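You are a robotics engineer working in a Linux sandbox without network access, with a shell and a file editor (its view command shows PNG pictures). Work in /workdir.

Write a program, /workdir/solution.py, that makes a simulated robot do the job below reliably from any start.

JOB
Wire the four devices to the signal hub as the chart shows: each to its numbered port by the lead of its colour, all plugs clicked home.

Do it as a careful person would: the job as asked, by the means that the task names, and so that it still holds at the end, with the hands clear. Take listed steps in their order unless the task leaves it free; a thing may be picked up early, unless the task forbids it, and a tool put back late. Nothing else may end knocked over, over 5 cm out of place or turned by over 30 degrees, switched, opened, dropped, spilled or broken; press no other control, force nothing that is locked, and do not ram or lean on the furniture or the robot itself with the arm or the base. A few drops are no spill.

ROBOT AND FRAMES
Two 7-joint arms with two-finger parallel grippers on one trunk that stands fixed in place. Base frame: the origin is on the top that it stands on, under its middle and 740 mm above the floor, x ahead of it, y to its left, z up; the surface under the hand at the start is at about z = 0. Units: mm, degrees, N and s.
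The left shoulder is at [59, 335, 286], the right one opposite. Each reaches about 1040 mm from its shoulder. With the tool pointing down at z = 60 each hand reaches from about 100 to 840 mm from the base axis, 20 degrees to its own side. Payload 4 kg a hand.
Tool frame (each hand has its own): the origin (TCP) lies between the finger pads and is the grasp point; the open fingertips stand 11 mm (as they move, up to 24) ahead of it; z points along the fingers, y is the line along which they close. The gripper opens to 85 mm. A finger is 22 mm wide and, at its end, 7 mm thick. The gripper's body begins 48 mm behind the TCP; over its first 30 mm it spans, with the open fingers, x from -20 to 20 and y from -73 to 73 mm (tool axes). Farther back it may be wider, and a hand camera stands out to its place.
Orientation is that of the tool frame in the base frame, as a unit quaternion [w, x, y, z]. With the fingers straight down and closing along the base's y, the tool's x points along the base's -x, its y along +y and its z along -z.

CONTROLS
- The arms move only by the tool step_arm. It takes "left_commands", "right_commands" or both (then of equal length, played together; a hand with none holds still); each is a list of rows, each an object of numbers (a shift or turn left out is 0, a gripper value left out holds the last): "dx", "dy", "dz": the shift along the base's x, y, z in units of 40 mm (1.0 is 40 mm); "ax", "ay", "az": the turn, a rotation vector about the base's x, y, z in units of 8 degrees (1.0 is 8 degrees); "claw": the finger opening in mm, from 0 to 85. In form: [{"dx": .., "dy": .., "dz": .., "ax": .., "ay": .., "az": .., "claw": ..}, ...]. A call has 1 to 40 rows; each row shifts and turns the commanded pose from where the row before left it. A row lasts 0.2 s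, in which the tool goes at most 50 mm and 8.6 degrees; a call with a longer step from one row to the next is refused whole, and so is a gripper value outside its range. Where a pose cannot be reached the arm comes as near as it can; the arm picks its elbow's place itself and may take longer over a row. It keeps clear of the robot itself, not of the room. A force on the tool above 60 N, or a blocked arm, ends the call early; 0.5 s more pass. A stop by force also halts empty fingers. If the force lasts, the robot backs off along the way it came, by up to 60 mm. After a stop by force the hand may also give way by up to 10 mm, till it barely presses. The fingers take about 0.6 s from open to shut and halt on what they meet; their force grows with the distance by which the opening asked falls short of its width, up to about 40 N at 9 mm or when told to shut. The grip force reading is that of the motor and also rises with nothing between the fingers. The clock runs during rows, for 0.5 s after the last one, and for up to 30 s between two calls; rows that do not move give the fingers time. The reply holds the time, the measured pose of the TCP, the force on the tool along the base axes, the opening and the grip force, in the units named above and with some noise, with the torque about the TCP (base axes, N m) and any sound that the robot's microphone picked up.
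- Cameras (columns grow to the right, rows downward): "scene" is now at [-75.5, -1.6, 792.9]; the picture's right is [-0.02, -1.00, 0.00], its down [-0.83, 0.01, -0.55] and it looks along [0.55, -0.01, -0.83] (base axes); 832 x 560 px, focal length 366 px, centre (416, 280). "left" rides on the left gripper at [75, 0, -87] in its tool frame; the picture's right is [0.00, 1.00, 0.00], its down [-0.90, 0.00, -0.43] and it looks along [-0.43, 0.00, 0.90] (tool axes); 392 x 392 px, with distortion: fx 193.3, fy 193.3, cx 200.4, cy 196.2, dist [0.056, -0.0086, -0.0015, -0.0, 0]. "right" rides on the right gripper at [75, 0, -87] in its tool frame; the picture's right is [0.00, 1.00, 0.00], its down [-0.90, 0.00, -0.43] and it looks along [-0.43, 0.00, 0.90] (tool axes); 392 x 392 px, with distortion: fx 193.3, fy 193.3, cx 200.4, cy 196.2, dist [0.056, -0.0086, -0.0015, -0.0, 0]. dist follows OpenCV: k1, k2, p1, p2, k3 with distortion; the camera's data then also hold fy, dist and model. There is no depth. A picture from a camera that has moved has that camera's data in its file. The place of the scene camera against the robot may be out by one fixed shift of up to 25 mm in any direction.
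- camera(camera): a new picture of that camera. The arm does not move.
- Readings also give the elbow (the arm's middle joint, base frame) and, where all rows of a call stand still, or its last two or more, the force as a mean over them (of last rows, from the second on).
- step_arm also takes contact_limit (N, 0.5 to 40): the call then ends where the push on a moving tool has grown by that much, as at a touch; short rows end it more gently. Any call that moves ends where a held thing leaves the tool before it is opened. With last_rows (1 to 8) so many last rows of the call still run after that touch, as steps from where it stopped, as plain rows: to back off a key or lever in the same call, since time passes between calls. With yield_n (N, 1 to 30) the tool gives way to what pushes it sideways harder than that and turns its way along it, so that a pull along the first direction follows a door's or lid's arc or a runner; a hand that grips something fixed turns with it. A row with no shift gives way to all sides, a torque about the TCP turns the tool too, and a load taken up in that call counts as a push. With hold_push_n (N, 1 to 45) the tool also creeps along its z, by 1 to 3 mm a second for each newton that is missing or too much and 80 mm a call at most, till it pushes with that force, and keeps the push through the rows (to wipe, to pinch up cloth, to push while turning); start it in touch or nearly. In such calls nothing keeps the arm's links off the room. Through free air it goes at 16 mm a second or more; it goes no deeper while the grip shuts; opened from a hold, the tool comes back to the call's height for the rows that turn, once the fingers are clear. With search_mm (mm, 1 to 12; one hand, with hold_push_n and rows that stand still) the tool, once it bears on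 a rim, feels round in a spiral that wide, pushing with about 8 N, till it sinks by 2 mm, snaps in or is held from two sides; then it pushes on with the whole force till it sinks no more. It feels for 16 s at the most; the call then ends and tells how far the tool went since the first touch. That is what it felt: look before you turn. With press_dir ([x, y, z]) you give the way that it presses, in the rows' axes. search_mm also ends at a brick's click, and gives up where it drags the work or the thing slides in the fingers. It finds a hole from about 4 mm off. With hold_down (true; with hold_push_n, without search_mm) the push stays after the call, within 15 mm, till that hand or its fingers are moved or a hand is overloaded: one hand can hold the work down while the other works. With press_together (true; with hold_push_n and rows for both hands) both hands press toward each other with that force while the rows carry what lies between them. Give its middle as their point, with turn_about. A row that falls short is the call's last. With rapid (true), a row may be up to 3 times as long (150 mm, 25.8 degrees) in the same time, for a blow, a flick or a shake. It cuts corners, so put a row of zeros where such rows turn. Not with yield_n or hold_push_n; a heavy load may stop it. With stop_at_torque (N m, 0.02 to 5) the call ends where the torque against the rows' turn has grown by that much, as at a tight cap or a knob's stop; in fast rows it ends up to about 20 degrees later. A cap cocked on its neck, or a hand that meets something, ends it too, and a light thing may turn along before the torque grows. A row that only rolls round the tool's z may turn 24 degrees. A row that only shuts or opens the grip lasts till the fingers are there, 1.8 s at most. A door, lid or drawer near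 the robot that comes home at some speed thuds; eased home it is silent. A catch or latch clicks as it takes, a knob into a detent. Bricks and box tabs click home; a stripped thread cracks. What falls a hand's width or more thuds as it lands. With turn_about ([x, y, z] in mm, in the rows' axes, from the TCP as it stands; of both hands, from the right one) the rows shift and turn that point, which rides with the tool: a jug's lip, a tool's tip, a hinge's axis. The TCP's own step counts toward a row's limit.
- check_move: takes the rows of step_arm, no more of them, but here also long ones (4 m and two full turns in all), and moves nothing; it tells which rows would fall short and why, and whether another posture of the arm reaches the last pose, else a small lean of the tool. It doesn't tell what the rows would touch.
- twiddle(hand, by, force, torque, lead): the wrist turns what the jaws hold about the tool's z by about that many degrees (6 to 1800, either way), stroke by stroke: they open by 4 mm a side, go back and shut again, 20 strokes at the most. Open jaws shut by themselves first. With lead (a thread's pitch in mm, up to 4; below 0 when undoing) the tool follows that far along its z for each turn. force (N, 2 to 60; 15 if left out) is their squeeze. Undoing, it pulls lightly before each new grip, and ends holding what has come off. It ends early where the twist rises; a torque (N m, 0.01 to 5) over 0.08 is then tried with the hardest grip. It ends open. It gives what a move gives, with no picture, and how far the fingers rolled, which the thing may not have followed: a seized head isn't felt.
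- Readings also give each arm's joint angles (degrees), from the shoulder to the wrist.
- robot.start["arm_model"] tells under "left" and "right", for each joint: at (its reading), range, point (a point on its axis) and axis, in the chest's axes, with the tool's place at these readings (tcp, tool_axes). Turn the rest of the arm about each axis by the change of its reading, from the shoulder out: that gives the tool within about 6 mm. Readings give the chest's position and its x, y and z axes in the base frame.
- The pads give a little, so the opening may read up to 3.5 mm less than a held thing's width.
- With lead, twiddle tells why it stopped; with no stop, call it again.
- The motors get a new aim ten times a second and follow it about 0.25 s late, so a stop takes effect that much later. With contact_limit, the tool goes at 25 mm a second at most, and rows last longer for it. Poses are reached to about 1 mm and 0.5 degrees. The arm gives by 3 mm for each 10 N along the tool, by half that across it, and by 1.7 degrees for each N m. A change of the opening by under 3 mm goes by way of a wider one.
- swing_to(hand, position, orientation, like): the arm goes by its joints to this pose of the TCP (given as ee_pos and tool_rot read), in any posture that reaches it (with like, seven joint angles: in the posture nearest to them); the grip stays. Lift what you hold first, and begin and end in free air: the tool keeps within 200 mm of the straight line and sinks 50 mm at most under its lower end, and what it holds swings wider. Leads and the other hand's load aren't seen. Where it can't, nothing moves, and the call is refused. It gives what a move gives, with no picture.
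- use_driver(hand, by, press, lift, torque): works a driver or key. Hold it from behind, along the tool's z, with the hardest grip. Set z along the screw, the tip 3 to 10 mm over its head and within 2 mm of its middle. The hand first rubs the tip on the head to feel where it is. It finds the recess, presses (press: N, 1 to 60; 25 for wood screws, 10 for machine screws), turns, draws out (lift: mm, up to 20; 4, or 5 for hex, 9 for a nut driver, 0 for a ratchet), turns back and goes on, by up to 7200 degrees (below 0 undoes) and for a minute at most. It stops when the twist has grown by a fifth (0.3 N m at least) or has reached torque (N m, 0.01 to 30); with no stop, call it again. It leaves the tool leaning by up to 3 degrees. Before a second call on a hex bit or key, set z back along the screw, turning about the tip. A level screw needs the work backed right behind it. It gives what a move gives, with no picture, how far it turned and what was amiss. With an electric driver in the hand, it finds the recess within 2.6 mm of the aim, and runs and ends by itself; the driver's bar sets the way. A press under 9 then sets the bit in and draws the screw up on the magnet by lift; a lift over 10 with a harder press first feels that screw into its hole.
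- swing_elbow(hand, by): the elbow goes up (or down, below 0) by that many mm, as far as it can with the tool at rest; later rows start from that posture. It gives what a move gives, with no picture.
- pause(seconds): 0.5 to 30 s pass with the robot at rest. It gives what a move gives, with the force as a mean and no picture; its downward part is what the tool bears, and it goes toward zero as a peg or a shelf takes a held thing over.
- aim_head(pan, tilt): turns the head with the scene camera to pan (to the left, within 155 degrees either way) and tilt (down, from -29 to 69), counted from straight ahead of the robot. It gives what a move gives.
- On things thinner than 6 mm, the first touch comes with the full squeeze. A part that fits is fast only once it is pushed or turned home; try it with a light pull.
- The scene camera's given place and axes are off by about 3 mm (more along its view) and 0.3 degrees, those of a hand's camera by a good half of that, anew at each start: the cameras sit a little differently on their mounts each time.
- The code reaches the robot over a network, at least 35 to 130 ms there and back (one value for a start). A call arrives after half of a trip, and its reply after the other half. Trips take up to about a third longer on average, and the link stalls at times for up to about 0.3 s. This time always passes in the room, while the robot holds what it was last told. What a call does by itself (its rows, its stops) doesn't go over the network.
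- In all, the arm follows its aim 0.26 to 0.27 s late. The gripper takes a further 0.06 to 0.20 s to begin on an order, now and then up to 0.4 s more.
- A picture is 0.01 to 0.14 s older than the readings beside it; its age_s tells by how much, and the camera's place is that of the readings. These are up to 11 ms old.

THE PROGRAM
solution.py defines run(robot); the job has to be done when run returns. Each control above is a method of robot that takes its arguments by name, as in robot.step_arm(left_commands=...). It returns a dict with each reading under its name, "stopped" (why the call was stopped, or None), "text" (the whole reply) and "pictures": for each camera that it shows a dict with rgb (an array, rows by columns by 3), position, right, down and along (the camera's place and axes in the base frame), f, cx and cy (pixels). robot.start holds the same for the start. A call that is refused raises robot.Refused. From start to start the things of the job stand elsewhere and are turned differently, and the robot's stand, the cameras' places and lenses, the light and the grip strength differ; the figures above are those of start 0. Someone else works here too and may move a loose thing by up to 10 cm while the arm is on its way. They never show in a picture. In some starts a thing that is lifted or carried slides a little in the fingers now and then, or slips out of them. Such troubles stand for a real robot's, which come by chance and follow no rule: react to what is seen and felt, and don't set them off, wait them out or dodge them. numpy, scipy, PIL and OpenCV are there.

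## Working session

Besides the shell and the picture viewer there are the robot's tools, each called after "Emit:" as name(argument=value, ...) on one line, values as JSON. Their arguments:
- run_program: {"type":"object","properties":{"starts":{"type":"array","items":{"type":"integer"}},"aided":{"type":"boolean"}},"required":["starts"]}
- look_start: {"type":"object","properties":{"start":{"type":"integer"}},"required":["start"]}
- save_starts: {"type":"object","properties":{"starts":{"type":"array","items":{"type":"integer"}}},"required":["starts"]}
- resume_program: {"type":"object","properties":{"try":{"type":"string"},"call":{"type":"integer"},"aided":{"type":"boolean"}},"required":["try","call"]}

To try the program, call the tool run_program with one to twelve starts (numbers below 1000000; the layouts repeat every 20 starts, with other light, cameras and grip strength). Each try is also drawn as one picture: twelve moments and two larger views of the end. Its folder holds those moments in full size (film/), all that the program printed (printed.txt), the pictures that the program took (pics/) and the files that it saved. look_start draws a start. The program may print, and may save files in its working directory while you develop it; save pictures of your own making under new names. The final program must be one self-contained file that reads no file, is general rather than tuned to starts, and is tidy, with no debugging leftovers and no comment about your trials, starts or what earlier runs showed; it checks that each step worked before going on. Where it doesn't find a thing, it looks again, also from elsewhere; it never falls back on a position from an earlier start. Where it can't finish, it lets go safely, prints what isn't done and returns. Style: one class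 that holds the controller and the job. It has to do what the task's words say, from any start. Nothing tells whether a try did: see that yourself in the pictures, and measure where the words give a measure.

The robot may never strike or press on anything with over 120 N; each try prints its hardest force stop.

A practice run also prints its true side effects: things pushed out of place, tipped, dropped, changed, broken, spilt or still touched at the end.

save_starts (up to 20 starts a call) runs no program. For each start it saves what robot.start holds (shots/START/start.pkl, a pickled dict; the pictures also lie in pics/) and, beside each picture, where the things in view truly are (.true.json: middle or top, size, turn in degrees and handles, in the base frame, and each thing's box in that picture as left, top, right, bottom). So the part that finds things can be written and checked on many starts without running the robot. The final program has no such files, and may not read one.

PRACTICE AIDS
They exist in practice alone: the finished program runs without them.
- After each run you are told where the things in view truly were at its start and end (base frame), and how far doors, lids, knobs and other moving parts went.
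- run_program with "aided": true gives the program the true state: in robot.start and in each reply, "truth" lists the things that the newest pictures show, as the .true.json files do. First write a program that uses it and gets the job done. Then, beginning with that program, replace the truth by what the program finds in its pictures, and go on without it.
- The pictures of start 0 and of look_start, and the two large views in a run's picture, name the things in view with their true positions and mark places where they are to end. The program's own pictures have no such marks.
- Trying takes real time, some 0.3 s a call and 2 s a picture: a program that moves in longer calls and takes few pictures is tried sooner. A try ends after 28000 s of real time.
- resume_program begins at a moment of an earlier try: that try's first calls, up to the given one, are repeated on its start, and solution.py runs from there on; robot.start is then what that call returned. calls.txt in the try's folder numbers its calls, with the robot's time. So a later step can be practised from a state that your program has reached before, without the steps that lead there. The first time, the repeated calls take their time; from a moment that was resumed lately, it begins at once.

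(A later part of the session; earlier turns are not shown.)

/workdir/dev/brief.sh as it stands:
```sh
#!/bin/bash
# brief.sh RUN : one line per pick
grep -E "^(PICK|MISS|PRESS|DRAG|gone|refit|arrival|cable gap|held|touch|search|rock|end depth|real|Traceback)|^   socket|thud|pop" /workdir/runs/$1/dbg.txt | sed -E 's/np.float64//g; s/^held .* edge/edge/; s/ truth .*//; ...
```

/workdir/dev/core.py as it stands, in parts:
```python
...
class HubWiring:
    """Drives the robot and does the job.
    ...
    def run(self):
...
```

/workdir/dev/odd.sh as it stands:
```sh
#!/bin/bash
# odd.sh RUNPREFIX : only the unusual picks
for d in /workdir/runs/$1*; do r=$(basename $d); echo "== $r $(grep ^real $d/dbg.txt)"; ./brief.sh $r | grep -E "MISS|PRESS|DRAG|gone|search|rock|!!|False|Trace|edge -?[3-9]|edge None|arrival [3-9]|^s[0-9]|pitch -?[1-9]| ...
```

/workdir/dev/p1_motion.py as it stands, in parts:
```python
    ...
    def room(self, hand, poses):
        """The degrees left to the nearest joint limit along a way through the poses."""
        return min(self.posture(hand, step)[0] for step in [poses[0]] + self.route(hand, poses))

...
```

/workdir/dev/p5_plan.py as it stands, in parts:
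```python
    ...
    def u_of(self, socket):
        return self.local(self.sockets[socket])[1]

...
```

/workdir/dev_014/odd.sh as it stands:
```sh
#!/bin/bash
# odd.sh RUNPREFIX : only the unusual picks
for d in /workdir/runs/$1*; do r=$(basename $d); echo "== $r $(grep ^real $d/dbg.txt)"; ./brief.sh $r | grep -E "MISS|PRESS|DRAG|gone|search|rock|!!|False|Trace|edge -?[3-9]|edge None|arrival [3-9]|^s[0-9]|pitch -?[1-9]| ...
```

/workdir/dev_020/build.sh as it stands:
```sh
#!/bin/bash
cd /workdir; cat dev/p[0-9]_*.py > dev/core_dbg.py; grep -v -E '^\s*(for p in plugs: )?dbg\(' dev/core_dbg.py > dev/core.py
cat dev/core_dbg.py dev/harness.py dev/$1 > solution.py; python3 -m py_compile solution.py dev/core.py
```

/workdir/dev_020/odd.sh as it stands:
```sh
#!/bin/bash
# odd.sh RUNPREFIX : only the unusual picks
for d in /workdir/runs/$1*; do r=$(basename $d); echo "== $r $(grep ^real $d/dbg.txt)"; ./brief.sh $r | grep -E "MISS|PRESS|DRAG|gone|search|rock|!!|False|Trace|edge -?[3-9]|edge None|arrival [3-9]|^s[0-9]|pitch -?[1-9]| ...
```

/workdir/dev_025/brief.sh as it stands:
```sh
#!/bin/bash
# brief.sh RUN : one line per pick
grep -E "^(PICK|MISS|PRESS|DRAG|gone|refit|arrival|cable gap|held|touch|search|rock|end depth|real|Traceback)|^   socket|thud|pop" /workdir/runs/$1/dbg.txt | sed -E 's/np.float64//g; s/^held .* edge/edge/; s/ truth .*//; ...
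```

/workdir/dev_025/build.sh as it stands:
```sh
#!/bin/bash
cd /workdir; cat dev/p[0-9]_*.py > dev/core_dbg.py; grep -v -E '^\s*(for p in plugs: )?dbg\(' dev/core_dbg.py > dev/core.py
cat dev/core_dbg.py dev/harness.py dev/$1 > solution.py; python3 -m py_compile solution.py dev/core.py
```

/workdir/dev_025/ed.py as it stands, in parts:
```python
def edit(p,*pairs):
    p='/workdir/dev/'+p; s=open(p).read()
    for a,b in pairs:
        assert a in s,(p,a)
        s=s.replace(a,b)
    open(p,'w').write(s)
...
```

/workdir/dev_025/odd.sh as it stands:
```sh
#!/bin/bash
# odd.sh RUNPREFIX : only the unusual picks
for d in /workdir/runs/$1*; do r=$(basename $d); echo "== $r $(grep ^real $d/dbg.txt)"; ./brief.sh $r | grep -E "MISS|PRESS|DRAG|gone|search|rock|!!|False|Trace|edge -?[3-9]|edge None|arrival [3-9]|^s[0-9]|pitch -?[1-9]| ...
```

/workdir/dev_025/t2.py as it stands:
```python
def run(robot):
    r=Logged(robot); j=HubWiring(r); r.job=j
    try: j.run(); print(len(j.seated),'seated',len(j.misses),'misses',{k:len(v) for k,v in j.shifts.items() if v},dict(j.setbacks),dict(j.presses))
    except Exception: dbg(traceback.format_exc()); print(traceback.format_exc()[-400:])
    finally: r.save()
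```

```bash
cd /workdir/dev; ./odd.sh 026 | cut -c1-260
```

```text
== 026_start60000 real 792 cpu 35
PICK green [103. -97. 8.] to 2 [22. 23. 45.] 3.6 right 14 0 32|refit 0.92 [ 1. -0.4 0. ] 0 None|arrival 1.9|edge -0.5|touch 2.3|search 12.7|end 12.7 True
PICK yellow [130. 2. 8.] to 0 [ 22. -67. 45.] 0.3 right 20 0 32|refit 0.76 [ 2.2 -1.3 0. ] 0 None|arrival 1.9|edge 3.0|touch 7.2|end 12.8 True
PICK blue [ 68. 125. 12.] to 4 [ 22. 180. 46.] 11.0 right 14 0 32|refit 0.93 [-0. 0.1 -0.2] -10 None|arrival 1.8|edge 0.25|touch 2.7|search 12.9|end 12.9 True
PICK red [118. 171. 8.] to 3 [22. 67. 45.] 2.6 right 14 0 25|refit 0.93 [-0.3 0.1 0. ] 0 None|arrival 1.4|edge 0.75|touch 2.2|search 9.7|rock 4 False|rock 4 True|end 12.6 True
PICK blue [209. 50. 8.] to 1 [ 22. -23. 45.] 0.7 right 20 0 32|refit 0.93 [ 0.1 -0.2 0. ] 0 None|arrival 3.7|edge 0.0|touch 2.3|search 12.3|end 12.3 True
s0 1.0 {0: 1.5, 1: 1.0, 2: 1.0, 3: 1.0, 4: 0.75, 5: 1.25, 6: 1.0, 7: 0.75}
== 026_start60101 real 792 cpu 46
PICK blue [161. 136. 8.] to 5 [ 22. 180. 45.] 4.1 left 20 0 32|refit 0.93 [0.9 0.9 0. ] 0 None|arrival 1.0|edge 3.0|touch 9.2|end 14.6 True
s0 0.75 {0: 0.75, 1: 0.0, 2: 0.0, 3: 0.75, 4: 1.75, 5: 0.25, 6: 0.75, 7: 1.25}
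== 026_start60202 real 742 cpu 39
s0 0.5 {0: 0.75, 1: 0.25, 2: 0.5, 3: 0.75, 4: 0.75, 5: 0.25, 6: -1.0, 7: 1.0}
PRESS green 6|arrival 0.8|s0 1.0 {0: 1.0, 1: 0.75, 2: 1.0, 3: 1.5, 4: 1.25, 5: 0.75, 6: -0.5, 7: 1.5}
== 026_start60303 real 715 cpu 41
s0 0.75 {0: 1.25, 1: 0.25, 2: 0.75, 3: 1.25, 4: 1.25, 5: 0.0, 6: 0.0, 7: 1.75}
== 026_start60404 real 753 cpu 47
s0 1.0 {0: 1.5, 1: 0.75, 2: 0.75, 3: 1.0, 4: 2.25, 5: 0.5, 6: 2.0, 7: 1.5}
== 026_start60506 real 804 cpu 47
PICK blue [203. 53. 8.] to 1 [ 22. -23. 45.] 2.0 left 20 0 32|refit 0.93 [-0.7 1.1 0. ] 0 None|arrival 3.0|edge -1.0|touch 6.4|end 11.6 True
s0 -0.25 {0: -0.25, 1: -0.5, 2: -0.25, 3: 0.5, 4: 0.0, 5: -0.75, 6: 1.0, 7: -0.25}
== 026_start60610 real 771 cpu 38
s0 1.0 {0: 1.75, 1: 1.25, 2: 1.0, 3: 1.5, 4: 1.0, 5: 0.5, 6: 0.75, 7: 1.75}
== 026_start60711 real 859 cpu 55
PICK green [ 42. -154. 8.] to 7 [ 22. -300. 45.] 7.9 right 40 0 40.0|refit 0.88 [ 0.9 -0.1 0. ] 0 None|arrival 0.8|edge 1.5|touch -3.3|search 9.5|end 9.5 True
s0 0.5 {0: 0.5, 1: 0.0, 2: 0.0, 3: 0.75, 4: 1.5, 5: 0.5, 6: 0.5, 7: -0.5}
== 026_start60812 real 775 cpu 41
PICK green [ 44. -87. 8.] to 7 [ 23. -300. 45.] 4.4 right 20 -7 32.5|refit 0.93 [ 1. -0.9 0. ] 0 None|arrival 2.0|edge 3.75|touch 7.9|end 13.3 True
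PICK yellow [ 160. -105. 8.] to 6 [ 22. -180. 45.] 4.5 right 20 0 25|refit 0.89 [ 0.7 -0.4 0. ] 0 None|arrival 1.6|edge 1.25|touch 0.1|search 12.4|end 12.4 True
DRAG red right [203. 188. 24.] -111 0 [146. 131. 49.] 11.5|arrival 1.5|cable gap 5.3
s0 0.5 {0: 1.0, 1: 0.0, 2: 0.25, 3: 1.0, 4: 1.0, 5: -0.5, 6: 0.5, 7: 0.75}
== 026_start60913 real 1152 cpu 53
PICK red [ 55. 138. 8.] to 5 [ 23. 295. 45.] 6.6 right 20 7 32.5|refit 0.93 [-0.5 1. 0. ] 0 None|arrival 1.1|edge 1.25|touch 0.5|search 12.2|end 12.2 True
DRAG blue right [267. 81. -5.] 0 -14.0 [125. 231. 50.] -1.2|arrival 4.2|cable gap 0.0
DRAG blue right [267. 216. -5.] 0 -14.0 [125. 366. 50.] 2.6|arrival 1.8|cable gap 3.5|s0 0.38 {0: 0.25, 2: 0.0, 5: 1.0, 6: 1.5, 7: 0.0}
DRAG blue right [150. 250. 24.] 51 0 [207. 193. 49.] 25.8|arrival 1.9|cable gap 2.5
PICK blue [ 20. 239. 13.] to 1 [ 22. -23. 45.] 4.1 right 20 7 25|refit 0.89 [1. 0.3 1. ] -17 None|arrival 1.2|edge -0.5|touch 0.5|search 11.9|end 11.9 True
s0 0.5 {0: 1.0, 1: -0.25, 2: 0.25, 3: 1.25, 4: -1.5, 5: 0.75, 6: 1.0, 7: 0.25}
PRESS blue 4|arrival 0.3|s0 0.5 {0: 0.75, 1: -0.75, 2: 0.0, 3: 1.0, 4: -1.25, 5: 0.5, 6: 1.5, 7: 0.25}
PRESS blue 1|arrival 2.2|s0 0.5 {0: 0.5, 1: -0.75, 2: 0.0, 3: 0.75, 4: -1.0, 5: 0.5, 6: 1.5, 7: 0.25}
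  #152 t327 step_ r nudge/drag_lead p[266, 81, -8] q[42, 69, -32, 58, 43, 49, -33] F[0.0, -0.3, 0.4] g40.5  stopped in row 3 (right hand): CONTACT l
  #165 t357 step_ r nudge/drag_lead p[262, 214, -5] q[56, 72, -31, 48, 42, 55, -40] F[-0.2, 0.5, 0.0] g40.4  stopped in row 4 (right hand): CONTACT l
  #230 t515 step_ r drag_lead p[149, 251, 24] q[56, 68, -39, 54, 39, 69, 7] F[0.6, 0.1, -0.1] g24.7  stopped in row 12 (right hand): CONTACT 
  #232 t519 step_ r drag_lead p[171, 226, 47] q[55, 68, -39, 49, 38, 73, 12] F[-1.7, -2.0, -1.2] g2.5  stopped in row 8 (right hand): CONTACT l
== 026_start61015 real 830 cpu 31
s0 1.5 {0: 1.5, 1: 2.25, 2: 2.25, 3: 1.5, 4: 2.0, 5: 2.0, 6: 0.25, 7: 1.5}
PRESS green 6|arrival 1.2|s0 0.5 {0: 0.5, 1: -0.5, 2: -0.25, 3: 0.5, 4: 1.0, 5: -0.75, 6: 0.25, 7: 1.25}
PRESS blue 5|arrival 1.2|s0 0.25 {0: 0.5, 1: -0.75, 2: -0.25, 3: 0.25, 4: 1.0, 5: -0.25, 6: 0.25, 7: 1.5}
== 026_start61119 real 733 cpu 47
PICK red [105. 145. 8.] to 3 [22. 68. 45.] 2.8 left 20 0 32|refit 0.91 [0. 0.4 0. ] 0 None|arrival 3.4|edge 1.25|touch 0.6|search 12.7|end 12.7 True
s0 1.25 {0: 1.5, 1: 2.5, 2: 1.0, 3: 1.25, 4: 1.75, 5: 0.75, 6: 1.5, 7: 1.25}
```

View /workdir/runs/026_start60913/film.png

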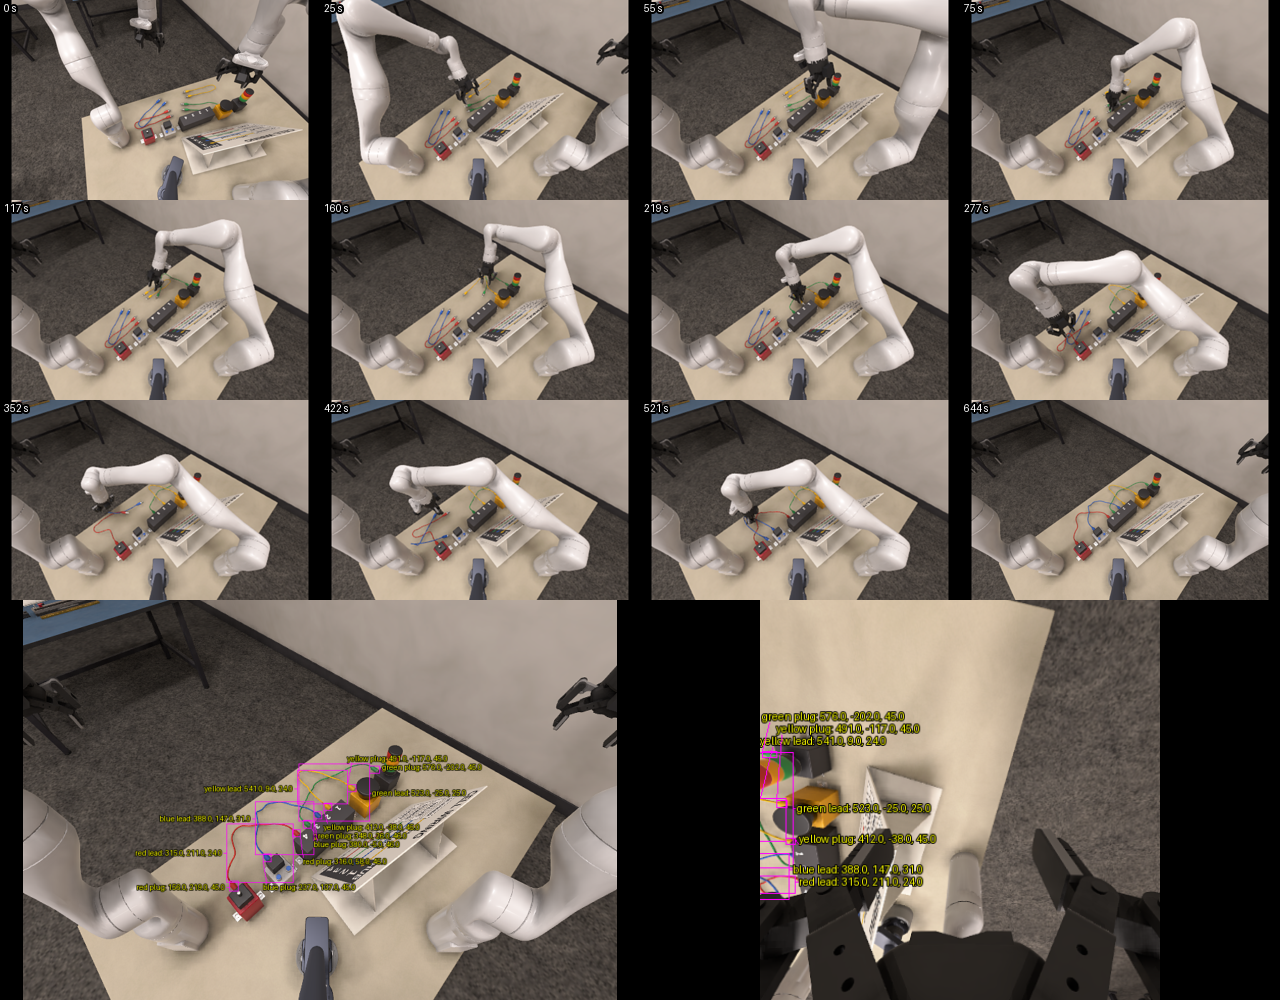

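```bash
cd /workdir/dev; cat > final.sh <<'E'
#!/bin/bash
cd /workdir; dev/build.sh t2.py; cp dev/core.py solution.py; printf '\n\ndef run(robot):\n    HubWiring(robot).run()\n' >> solution.py; python3 -m py_compile solution.py
E
chmod +x final.sh; ./final.sh; cd ..; grep -n -i -E "dbg|truth|open\(|pickle|print\(|trial|start|debug|todo" solution.py | cut -c1-150; awk 'length>120' solution.py; grep -n "#" solution.py | grep -v -- "-----" | cut -c1-160; grep -c "" solution.py; python3 - <<'E'
import re
s=open('/workdir/solution.py').read()
print('triple blank',len(re.findall(r'\n\n\n\n',s)),'trailing ws',len(re.findall(r' +\n',s)))
print([s[:m.start()].count('\n')+1 for m in re.finditer(r'[^\n]\n    (def |@|# ---)',s) if not s[:m.start()+1].rstrip().endswith('@staticmethod')])
E
```

```text
163:        self.state = robot.start
301:        trials = [high._replace(p=high.p + shift * inward) for shift in range(0, 200, 15)]
302:        return next((trial for trial in trials if self.room(hand, [trial]) > 6), high)
662:        def drawn(pic, pixels, trial, bleed):
664:                distance = np.min([outline_distance(pic, trial, piece, pixels) for piece in pieces], 0)
666:            if (pic["position"] - trial.p) @ trial.axis > BODY[1][0]:
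671:            trial = moves(values[:-1])
672:            return np.concatenate([(drawn(pic, pixels, trial, values[-1]) - seen) * weight * 2.5 / max(scale, 1.0)
1159:        start, finish = sorted(self.wiring[colour], key=lambda end: end not in self.seated)
1160:        root = self.u_of(start) if start in self.seated else u
1161:        side = np.sign(self.u_of(finish) - self.u_of(start))
1473:            print("All four devices are wired as the chart shows.")
1475:            print(f"Not done: {trouble}. Leads not yet wired: {', '.join(self.open_colours() or HUES)}.")
19:# The robot.
24:FINGERTIP = 23.7            # ahead of the TCP, with the fingers nearly shut
26:TRAVEL_Z = 310.0            # the tool clears the chart and the light tower here
27:CARRY_Z = 95.0              # a carried plug clears the wired leads here
29:# The parts.
32:# A plug's pieces as (place along its axis, radius) at both ends; 0 is the coloured body's middle.
41:# A tool pose in the base frame. yaw is where the camera's side of the hand points, lean tips
42:# the hand toward that side, and roll tips it about the level line through the fingers.
44:# A plug: the middle of its body, the way its nose points, and how well a picture bears that out.
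46:# A way to pick a plug up, and where it is then to be: in a socket or, with none, on the table.
48:# A way to take a lead by its cable, and the poses through which it is then to be drawn.
164:        self.mount = {hand: np.zeros(6) for hand in HANDS}  # how each hand camera really sits
165:        self.hand = None                                    # the hand that is out over the bench
166:        self.squeezing = False                              # its fingers were last told to shut
167:        self.origin, self.yaw = None, None                  # the bench frame
168:        self.sockets = []                                   # the hub's four, then the devices'
169:        self.widths = []                                    # (u, half width) of the hub, then the devices
170:        self.table_end = None                               # n of the table's edge
171:        self.wiring = {}                                    # colour: the numbers of its two sockets
172:        self.seated = {}                                    # number of a socket: the colour in it
173:        self.clicked = False                                # a click was heard since this was last reset
174:        self.in_doubt = False                               # a plug may not be where seated has it
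175:        self.misses = []                                    # plugs as they lay when a pick failed
176:        self.shifts = defaultdict(list)                     # colour: the ways in which the lead was shifted
177:        self.setbacks = Counter()                           # colour: how often a plug had to be put back
178:        self.presses = Counter()                            # socket: how often its plug stood out
679:        spreads = np.append(spreads, 2.0)   # the last number is how far the colour bleeds past the outline
740:        # Along the axis the body, the boot and the cable have the colour; beside and ahead there is none.
849:        usual = np.clip(np.median([*edges.values(), 0.5]), -0.5, 1.5)    # takes out the cameras' own offset
979:        taken[8:, :, own] = taken[:, :19, own] = 0    # there the plug's own body may show behind the points
1402:            self.nudge(-12 * heading(self.yaw), 2)      # a hanging cable may hug the table's side
1480
triple blank 0 trailing ws 0
[329]
```

```bash
cd /workdir/dev; python3 - <<'E'
from ed import *
import re
s=open('p2_survey.py').read()
if not s.startswith('\n'): open('p2_survey.py','w').write('\n'+s)
edit('p1_motion.py',('trials = [high','nearer = [high'),('next((trial for trial in trials if self.room(hand, [trial]) > 6), high)','next((place for place in nearer if self.room(hand, [place]) > 6), high)'))
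s=open('p4_plugs.py').read(); open('p4_plugs.py','w').write(re.sub(r'\btrial\b','guess',s))
edit('p5_plan.py',('start, finish = sorted','first, last = sorted'),('self.u_of(start) if start in self.seated','self.u_of(first) if first in self.seated'),('self.u_of(finish) - self.u_of(start)','self.u_of(last) - self.u_of(first)'))
E
./final.sh; cd ..; awk 'length>120' solution.py; md5sum solution.py; cp solution.py dev/final_027.py
```

```text
7936986c398c7e7e3e628703808ae3b8  solution.py
```

Emit:
run_program(starts=[70005,70107,70208,70309,70414,70516,70617,70718,70801,70902,71013,71119])

```text
start 70005: the program ran to its end; ended at 436 s after 197 calls; force stops 0; side effects: none; picture: runs/027_start70005/film.png
truly, at the start (base frame, mm): yellow lead middle [614.0, -66.0, 3.0]; yellow plug middle [547.0, 44.0, 8.0], turned -154.0 degrees; yellow plug middle [585.0, 60.0, 8.0], turned -158.0 degrees; green lead middle [571.0, 23.0, 8.0]; green plug middle [458.0, 83.0, 8.0], turned 57.0 degrees; green plug middle [481.0, 119.0, 8.0], turned 57.0 degrees; blue lead middle [351.0, 283.0, 3.0]; blue plug middle [422.0, 175.0, 8.0], turned 43.0 degrees; blue plug middle [453.0, 203.0, 8.0], turned 42.0 degrees; red lead middle [209.0, 228.0, 3.0]; red plug middle [297.0, 134.0, 8.0], turned -127.0 degrees; red plug middle [323.0, 167.0, 8.0], turned 52.0 degrees; wiring chart middle [280.0, -213.0, 133.0], turned 139.0 degrees
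truly, at the end (base frame, mm): yellow lead middle [542.0, 7.0, 22.0]; yellow plug middle [491.0, -117.0, 45.0], turned -44.0 degrees; yellow plug middle [412.0, -37.0, 45.0], turned 133.0 degrees; green lead middle [526.0, -26.0, 29.0]; green plug middle [576.0, -202.0, 45.0], turned 135.0 degrees; green plug middle [348.0, 26.0, 45.0], turned 137.0 degrees; blue lead middle [390.0, 148.0, 24.0]; blue plug middle [237.0, 138.0, 45.0], turned 144.0 degrees; blue plug middle [380.0, -6.0, 44.0], turned -74.0 degrees; red lead middle [311.0, 219.0, 24.0]; red plug middle [155.0, 219.0, 45.0], turned -43.0 degrees; red plug middle [316.0, 58.0, 45.0], turned -33.0 degrees
All four devices are wired as the chart shows.

start 70107: the program ran to its end; ended at 1404 s after 742 calls; force stops 0; side effects: none; picture: runs/027_start70107/film.png
truly, at the start (base frame, mm): yellow lead middle [533.0, -157.0, 3.0]; yellow plug middle [534.0, -27.0, 8.0], turned 170.0 degrees; yellow plug middle [576.0, -35.0, 8.0], turned 170.0 degrees; green lead middle [439.0, -260.0, 3.0]; green plug middle [430.0, -131.0, 8.0], turned -9.0 degrees; green plug middle [471.0, -137.0, 8.0], turned -9.0 degrees; blue lead middle [524.0, 174.0, 3.0]; blue plug middle [568.0, 53.0, 8.0], turned 29.0 degrees; blue plug middle [605.0, 74.0, 8.0], turned 29.0 degrees; red lead middle [440.0, 107.0, 3.0]; red plug middle [448.0, -23.0, 8.0], turned -165.0 degrees; red plug middle [488.0, -12.0, 8.0], turned 15.0 degrees; wiring chart middle [170.0, 49.0, 133.0], turned 93.0 degrees
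truly, at the end (base frame, mm): yellow lead middle [540.0, -126.0, 28.0]; yellow plug middle [417.0, -181.0, 46.0], turned 128.0 degrees; yellow plug middle [415.0, -66.0, 45.0], turned 88.0 degrees; green lead middle [481.0, -138.0, 34.0]; green plug middle [415.0, 22.0, 45.0], turned -106.0 degrees; green plug middle [415.0, -299.0, 45.0], turned -92.0 degrees; blue lead middle [529.0, 79.0, 20.0]; blue plug middle [415.0, 180.0, 44.0], turned -120.0 degrees; blue plug middle [415.0, -22.0, 45.0], turned -93.0 degrees; red lead middle [526.0, 179.0, 23.0]; red plug middle [415.0, 295.0, 45.0], turned -79.0 degrees; red plug middle [415.0, 68.0, 45.0], turned 105.0 degrees
Not done: the plugs could not all be put in. Leads not yet wired: yellow.

start 70208: the program ran to its end; ended at 651 s after 288 calls; force stops 0; side effects: none; picture: runs/027_start70208/film.png
truly, at the start (base frame, mm): yellow lead middle [548.0, -118.0, 3.0]; yellow plug middle [549.0, 13.0, 8.0], turned 166.0 degrees; yellow plug middle [590.0, 3.0, 8.0], turned 166.0 degrees; green lead middle [448.0, -275.0, 3.0]; green plug middle [468.0, -147.0, 8.0], turned -20.0 degrees; green plug middle [508.0, -161.0, 8.0], turned -19.0 degrees; blue lead middle [587.0, 276.0, 3.0]; blue plug middle [573.0, 148.0, 8.0], turned 3.0 degrees; blue plug middle [615.0, 150.0, 8.0], turned 2.0 degrees; red lead middle [486.0, 269.0, 3.0]; red plug middle [434.0, 151.0, 8.0], turned 166.0 degrees; red plug middle [474.0, 140.0, 8.0], turned -15.0 degrees; wiring chart middle [168.0, -17.0, 133.0], turned 89.0 degrees
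truly, at the end (base frame, mm): yellow lead middle [538.0, -120.0, 22.0]; yellow plug middle [415.0, -180.0, 46.0], turned -99.0 degrees; yellow plug middle [415.0, -68.0, 45.0], turned 90.0 degrees; green lead middle [499.0, -137.0, 28.0]; green plug middle [415.0, -300.0, 46.0], turned -97.0 degrees; green plug middle [415.0, 22.0, 45.0], turned 94.0 degrees; blue lead middle [530.0, 82.0, 23.0]; blue plug middle [415.0, 180.0, 45.0], turned 93.0 degrees; blue plug middle [415.0, -22.0, 46.0], turned 85.0 degrees; red lead middle [526.0, 182.0, 25.0]; red plug middle [415.0, 295.0, 45.0], turned 72.0 degrees; red plug middle [415.0, 68.0, 46.0], turned 86.0 degrees
All four devices are wired as the chart shows.

start 70309: the program ran to its end; ended at 1025 s after 450 calls; force stops 0; side effects: none; picture: runs/027_start70309/film.png
truly, at the start (base frame, mm): yellow lead middle [485.0, -197.0, 3.0]; yellow plug middle [465.0, -69.0, 8.0], turned -180.0 degrees; yellow plug middle [507.0, -69.0, 8.0], turned 180.0 degrees; green lead middle [448.0, -304.0, 4.0]; green plug middle [446.0, -172.0, 8.0], turned -9.0 degrees; green plug middle [496.0, -184.0, 8.0], turned -15.0 degrees; blue lead middle [645.0, 118.0, 0.0]; blue plug middle [568.0, 14.0, 8.0], turned 152.0 degrees; blue plug middle [605.0, -5.0, 8.0], turned 152.0 degrees; red lead middle [533.0, 26.0, 3.0]; red plug middle [548.0, -79.0, 8.0], turned 165.0 degrees; red plug middle [588.0, -90.0, 8.0], turned -15.0 degrees; wiring chart middle [168.0, -20.0, 133.0], turned 89.0 degrees
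truly, at the end (base frame, mm): yellow lead middle [500.0, -218.0, 36.0]; yellow plug middle [415.0, -279.0, 45.0], turned -178.0 degrees; yellow plug middle [415.0, -167.0, 46.0], turned -89.0 degrees; green lead middle [495.0, -243.0, 22.0]; green plug middle [415.0, -400.0, 45.0], turned 89.0 degrees; green plug middle [415.0, -77.0, 45.0], turned 85.0 degrees; blue lead middle [489.0, -79.0, 32.0]; blue plug middle [415.0, 80.0, 45.0], turned 85.0 degrees; blue plug middle [415.0, -123.0, 44.0], turned 99.0 degrees; red lead middle [453.0, 113.0, 30.0]; red plug middle [415.0, 195.0, 46.0], turned 60.0 degrees; red plug middle [415.0, -32.0, 46.0], turned 81.0 degrees
All four devices are wired as the chart shows.

start 70414: the program ran to its end; ended at 61 s after 29 calls; force stops 0; side effects: none; picture: runs/027_start70414/film.png
truly, at the start (base frame, mm): yellow lead middle [360.0, -279.0, 3.0]; yellow plug middle [413.0, -160.0, 8.0], turned 147.0 degrees; yellow plug middle [448.0, -184.0, 8.0], turned 147.0 degrees; green lead middle [399.0, -83.0, 3.0]; green plug middle [498.0, 0.0, 8.0], turned -60.0 degrees; green plug middle [519.0, -36.0, 8.0], turned -60.0 degrees; blue lead middle [732.0, 186.0, 5.0]; blue plug middle [657.0, 81.0, 8.0], turned 138.0 degrees; blue plug middle [694.0, 63.0, 8.0], turned 152.0 degrees; red lead middle [666.0, 164.0, 3.0]; red plug middle [540.0, 138.0, 8.0], turned -69.0 degrees; red plug middle [555.0, 98.0, 8.0], turned -72.0 degrees; wiring chart middle [297.0, 274.0, 133.0], turned 53.0 degrees
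truly, at the end (base frame, mm): yellow lead middle [360.0, -279.0, 3.0]; yellow plug middle [413.0, -160.0, 8.0], turned 147.0 degrees; yellow plug middle [448.0, -184.0, 8.0], turned 147.0 degrees; green lead middle [399.0, -83.0, 3.0]; green plug middle [498.0, 0.0, 8.0], turned -60.0 degrees; green plug middle [519.0, -36.0, 8.0], turned -60.0 degrees; blue lead middle [732.0, 186.0, 5.0]; blue plug middle [657.0, 81.0, 8.0], turned 138.0 degrees; blue plug middle [694.0, 63.0, 8.0], turned 152.0 degrees; red lead middle [666.0, 164.0, 3.0]; red plug middle [540.0, 138.0, 8.0], turned -69.0 degrees; red plug middle [555.0, 98.0, 8.0], turned -72.0 degrees; wiring chart middle [297.0, 274.0, 133.0], turned 53.0 degrees
Not done: 9 sockets were found instead of 8. Leads not yet wired: red, yellow, green, blue.

start 70516: the program ran to its end; ended at 529 s after 246 calls; force stops 0; side effects: none; picture: runs/027_start70516/film.png
truly, at the start (base frame, mm): yellow lead middle [571.0, -124.0, 3.0]; yellow plug middle [497.0, -17.0, 8.0], turned -154.0 degrees; yellow plug middle [535.0, 1.0, 8.0], turned -154.0 degrees; green lead middle [429.0, -280.0, 3.0]; green plug middle [448.0, -150.0, 8.0], turned -34.0 degrees; green plug middle [483.0, -173.0, 8.0], turned -34.0 degrees; blue lead middle [559.0, 205.0, 3.0]; blue plug middle [551.0, 76.0, 8.0], turned -2.0 degrees; blue plug middle [593.0, 82.0, 8.0], turned 8.0 degrees; red lead middle [494.0, 274.0, 3.0]; red plug middle [456.0, 150.0, 8.0], turned 171.0 degrees; red plug middle [496.0, 146.0, 8.0], turned -7.0 degrees; wiring chart middle [188.0, 18.0, 133.0], turned 95.0 degrees
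truly, at the end (base frame, mm): yellow lead middle [538.0, -129.0, 23.0]; yellow plug middle [415.0, -180.0, 46.0], turned -102.0 degrees; yellow plug middle [415.0, -68.0, 46.0], turned 97.0 degrees; green lead middle [504.0, -136.0, 33.0]; green plug middle [415.0, -300.0, 46.0], turned -97.0 degrees; green plug middle [415.0, 22.0, 45.0], turned 91.0 degrees; blue lead middle [530.0, 81.0, 24.0]; blue plug middle [415.0, 180.0, 45.0], turned 80.0 degrees; blue plug middle [415.0, -22.0, 46.0], turned 75.0 degrees; red lead middle [526.0, 183.0, 24.0]; red plug middle [415.0, 295.0, 45.0], turned -86.0 degrees; red plug middle [415.0, 68.0, 45.0], turned 88.0 degrees
All four devices are wired as the chart shows.

start 70617: the program ran to its end; ended at 464 s after 215 calls; force stops 0; side effects: none; picture: runs/027_start70617/film.png
truly, at the start (base frame, mm): yellow lead middle [552.0, -178.0, 4.0]; yellow plug middle [572.0, -51.0, 8.0], turned -15.0 degrees; yellow plug middle [613.0, -64.0, 8.0], turned -16.0 degrees; green lead middle [529.0, -192.0, 6.0]; green plug middle [471.0, -65.0, 8.0], turned 18.0 degrees; green plug middle [522.0, -73.0, 8.0], turned 43.0 degrees; blue lead middle [523.0, 145.0, 3.0]; blue plug middle [514.0, 15.0, 8.0], turned 29.0 degrees; blue plug middle [551.0, 36.0, 8.0], turned 29.0 degrees; red lead middle [490.0, 333.0, 3.0]; red plug middle [464.0, 206.0, 8.0], turned 178.0 degrees; red plug middle [506.0, 205.0, 8.0], turned -2.0 degrees; wiring chart middle [193.0, -14.0, 133.0], turned 81.0 degrees
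truly, at the end (base frame, mm): yellow lead middle [506.0, -128.0, 40.0]; yellow plug middle [416.0, -130.0, 46.0], turned 97.0 degrees; yellow plug middle [415.0, -18.0, 45.0], turned 90.0 degrees; green lead middle [499.0, -92.0, 29.0]; green plug middle [415.0, -250.0, 45.0], turned 94.0 degrees; green plug middle [415.0, 72.0, 45.0], turned 88.0 degrees; blue lead middle [527.0, 115.0, 23.0]; blue plug middle [415.0, 230.0, 45.0], turned -75.0 degrees; blue plug middle [415.0, 28.0, 45.0], turned 81.0 degrees; red lead middle [524.0, 229.0, 25.0]; red plug middle [415.0, 345.0, 45.0], turned -89.0 degrees; red plug middle [415.0, 118.0, 46.0], turned 67.0 degrees
All four devices are wired as the chart shows.

start 70718: the program ran to its end; ended at 696 s after 326 calls; force stops 0; side effects: none; picture: runs/027_start70718/film.png
truly, at the start (base frame, mm): yellow lead middle [605.0, -48.0, 3.0]; yellow plug middle [487.0, 6.0, 8.0], turned -124.0 degrees; yellow plug middle [511.0, 40.0, 8.0], turned -124.0 degrees; green lead middle [638.0, -180.0, 3.0]; green plug middle [542.0, -93.0, 8.0], turned 39.0 degrees; green plug middle [574.0, -68.0, 8.0], turned 40.0 degrees; blue lead middle [432.0, 231.0, 3.0]; blue plug middle [471.0, 108.0, 8.0], turned 27.0 degrees; blue plug middle [508.0, 127.0, 8.0], turned -153.0 degrees; red lead middle [229.0, 159.0, 3.0]; red plug middle [334.0, 80.0, 8.0], turned -104.0 degrees; red plug middle [344.0, 120.0, 8.0], turned 76.0 degrees; wiring chart middle [228.0, -185.0, 133.0], turned 129.0 degrees
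truly, at the end (base frame, mm): yellow lead middle [611.0, -61.0, 27.0]; yellow plug middle [562.0, -187.0, 46.0], turned -57.0 degrees; yellow plug middle [482.0, -108.0, 46.0], turned 149.0 degrees; green lead middle [590.0, -104.0, 32.0]; green plug middle [646.0, -272.0, 45.0], turned -56.0 degrees; green plug middle [419.0, -44.0, 45.0], turned 138.0 degrees; blue lead middle [442.0, 88.0, 25.0]; blue plug middle [307.0, 67.0, 45.0], turned -43.0 degrees; blue plug middle [451.0, -76.0, 45.0], turned 160.0 degrees; red lead middle [398.0, 123.0, 26.0]; red plug middle [226.0, 148.0, 45.0], turned -47.0 degrees; red plug middle [387.0, -12.0, 46.0], turned -37.0 degrees
All four devices are wired as the chart shows.

start 70801: the program ran to its end; ended at 1079 s after 527 calls; force stops 0; side effects: none; picture: runs/027_start70801/film.png
truly, at the start (base frame, mm): yellow lead middle [567.0, -317.0, 3.0]; yellow plug middle [545.0, -190.0, 8.0], turned -180.0 degrees; yellow plug middle [587.0, -189.0, 8.0], turned -179.0 degrees; green lead middle [495.0, -332.0, 3.0]; green plug middle [454.0, -209.0, 8.0], turned 9.0 degrees; green plug middle [496.0, -202.0, 8.0], turned 9.0 degrees; blue lead middle [525.0, 141.0, 6.0]; blue plug middle [537.0, 19.0, 9.0], turned 35.0 degrees; blue plug middle [574.0, 23.0, 8.0], turned -156.0 degrees; red lead middle [530.0, 114.0, 4.0]; red plug middle [456.0, 10.0, 8.0], turned 158.0 degrees; red plug middle [498.0, -14.0, 8.0], turned 155.0 degrees; wiring chart middle [159.0, -32.0, 133.0], turned 89.0 degrees
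truly, at the end (base frame, mm): yellow lead middle [530.0, -241.0, 31.0]; yellow plug middle [415.0, -280.0, 46.0], turned 89.0 degrees; yellow plug middle [415.0, -167.0, 45.0], turned 87.0 degrees; green lead middle [509.0, -246.0, 39.0]; green plug middle [416.0, -400.0, 46.0], turned -98.0 degrees; green plug middle [415.0, -77.0, 45.0], turned 91.0 degrees; blue lead middle [530.0, -21.0, 23.0]; blue plug middle [415.0, 80.0, 45.0], turned -87.0 degrees; blue plug middle [415.0, -122.0, 45.0], turned -94.0 degrees; red lead middle [526.0, 81.0, 24.0]; red plug middle [415.0, 195.0, 45.0], turned 91.0 degrees; red plug middle [415.0, -32.0, 45.0], turned -70.0 degrees
All four devices are wired as the chart shows.

start 70902: the program ran to its end; ended at 446 s after 201 calls; force stops 0; side effects: none; picture: runs/027_start70902/film.png
truly, at the start (base frame, mm): yellow lead middle [486.0, -191.0, 2.0]; yellow plug middle [515.0, -65.0, 8.0], turned -22.0 degrees; yellow plug middle [554.0, -81.0, 8.0], turned -22.0 degrees; green lead middle [283.0, -139.0, 3.0]; green plug middle [394.0, -70.0, 8.0], turned -73.0 degrees; green plug middle [406.0, -110.0, 8.0], turned -73.0 degrees; blue lead middle [688.0, 82.0, 5.0]; blue plug middle [597.0, -10.0, 8.0], turned 141.0 degrees; blue plug middle [635.0, -37.0, 8.0], turned 147.0 degrees; red lead middle [637.0, 64.0, 8.0]; red plug middle [507.0, 44.0, 8.0], turned 95.0 degrees; red plug middle [527.0, 20.0, 9.0], turned 108.0 degrees; wiring chart middle [249.0, 208.0, 133.0], turned 54.0 degrees
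truly, at the end (base frame, mm): yellow lead middle [433.0, -116.0, 24.0]; yellow plug middle [308.0, -67.0, 45.0], turned 50.0 degrees; yellow plug middle [387.0, 12.0, 45.0], turned 40.0 degrees; green lead middle [399.0, -100.0, 26.0]; green plug middle [451.0, 76.0, 46.0], turned 62.0 degrees; blue lead middle [582.0, 52.0, 22.0]; blue plug middle [562.0, 187.0, 45.0], turned 42.0 degrees; blue plug middle [419.0, 44.0, 45.0], turned -134.0 degrees; red lead middle [617.0, 96.0, 25.0]; red plug middle [643.0, 268.0, 45.0], turned -132.0 degrees; red plug middle [482.0, 108.0, 46.0], turned -126.0 degrees
All four devices are wired as the chart shows.

start 71013: the program ran to its end; ended at 635 s after 284 calls; force stops 0; side effects: none; picture: runs/027_start71013/film.png
truly, at the start (base frame, mm): yellow lead middle [598.0, -9.0, 3.0]; yellow plug middle [497.0, 71.0, 8.0], turned -138.0 degrees; yellow plug middle [528.0, 99.0, 8.0], turned -138.0 degrees; green lead middle [465.0, -48.0, 3.0]; green plug middle [388.0, 58.0, 8.0], turned 23.0 degrees; green plug middle [427.0, 74.0, 8.0], turned 23.0 degrees; blue lead middle [258.0, 253.0, 5.0]; blue plug middle [379.0, 198.0, 8.0], turned 72.0 degrees; blue plug middle [382.0, 242.0, 8.0], turned 72.0 degrees; red lead middle [222.0, 234.0, 4.0]; red plug middle [300.0, 132.0, 8.0], turned 47.0 degrees; red plug middle [329.0, 159.0, 8.0], turned 54.0 degrees; wiring chart middle [254.0, -205.0, 133.0], turned 127.0 degrees
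truly, at the end (base frame, mm): yellow lead middle [541.0, 9.0, 24.0]; yellow plug middle [491.0, -117.0, 44.0], turned 120.0 degrees; yellow plug middle [412.0, -37.0, 46.0], turned 143.0 degrees; green lead middle [523.0, -25.0, 24.0]; green plug middle [576.0, -202.0, 45.0], turned -45.0 degrees; green plug middle [348.0, 26.0, 45.0], turned -48.0 degrees; blue lead middle [369.0, 75.0, 73.0]; blue plug middle [237.0, 138.0, 46.0], turned -44.0 degrees; blue plug middle [380.0, -6.0, 45.0], turned -44.0 degrees; red lead middle [314.0, 213.0, 27.0]; red plug middle [156.0, 219.0, 45.0], turned -43.0 degrees; red plug middle [316.0, 58.0, 45.0], turned -43.0 degrees
All four devices are wired as the chart shows.

start 71119: the program ran to its end; ended at 467 s after 213 calls; force stops 0; side effects: none; picture: runs/027_start71119/film.png
truly, at the start (base frame, mm): yellow lead middle [559.0, -30.0, 3.0]; yellow plug middle [505.0, 87.0, 8.0], turned -166.0 degrees; yellow plug middle [546.0, 98.0, 8.0], turned -166.0 degrees; green lead middle [548.0, -154.0, 3.0]; green plug middle [478.0, -46.0, 8.0], turned 25.0 degrees; green plug middle [515.0, -29.0, 8.0], turned 18.0 degrees; blue lead middle [639.0, 296.0, 1.0]; blue plug middle [559.0, 195.0, 8.0], turned 151.0 degrees; blue plug middle [596.0, 174.0, 8.0], turned 151.0 degrees; red lead middle [502.0, 337.0, 3.0]; red plug middle [449.0, 220.0, 8.0], turned 165.0 degrees; red plug middle [489.0, 209.0, 8.0], turned -15.0 degrees; wiring chart middle [163.0, -19.0, 133.0], turned 91.0 degrees
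truly, at the end (base frame, mm): yellow lead middle [539.0, -26.0, 25.0]; yellow plug middle [415.0, -80.0, 46.0], turned 114.0 degrees; yellow plug middle [415.0, 32.0, 46.0], turned 99.0 degrees; green lead middle [502.0, -40.0, 25.0]; green plug middle [415.0, -200.0, 46.0], turned 159.0 degrees; green plug middle [415.0, 122.0, 46.0], turned 100.0 degrees; blue lead middle [530.0, 181.0, 25.0]; blue plug middle [415.0, 280.0, 46.0], turned 85.0 degrees; blue plug middle [415.0, 78.0, 46.0], turned 85.0 degrees; red lead middle [526.0, 281.0, 25.0]; red plug middle [415.0, 395.0, 46.0], turned -84.0 degrees; red plug middle [415.0, 168.0, 46.0], turned 63.0 degrees
All four devices are wired as the chart shows.
```

```bash
cd /workdir/runs; ls 027_start70414 027_start70414/pics | head -40; cat 027_start70414/pics/$(ls 027_start70414/pics | grep json | tail -1) | head -c 700; echo; ls 027_start70107/pics | wc -l; head -5 027_start70107/calls.txt
```

```text
027_start70414:
calls.txt
film
film.png
pics
printed.txt
solution.py

027_start70414/pics:
000_left.json
000_left.png
000_right.json
000_right.png
000_scene.json
000_scene.png
008_scene.json
008_scene.png
010_left.json
010_left.png
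013_left.json
013_left.png
015_left.json
015_left.png
017_left.json
017_left.png
020_left.json
020_left.png
025_right.json
025_right.png
028_right.json
028_right.png
030_right.json
030_right.png
032_right.json
032_right.png
{"position": [367.8, -202.0, 160.8], "right": [-0.7071, -0.7071, -0.0034], "down": [-0.4215, 0.4175, 0.8051], "along": [-0.5679, 0.5707, -0.5932], "f": 193.3, "cx": 200.4, "cy": 196.2, "fy": 193.3, "dist": [0.056, -0.0086, -0.0015, -0.0, 0], "model": "radial", "age_s": 0.031}
520
1 1.2 s step_arm
2 9.7 s swing_to
3 10.9 s step_arm
4 18.7 s swing_to
5 19.8 s aim_head
```

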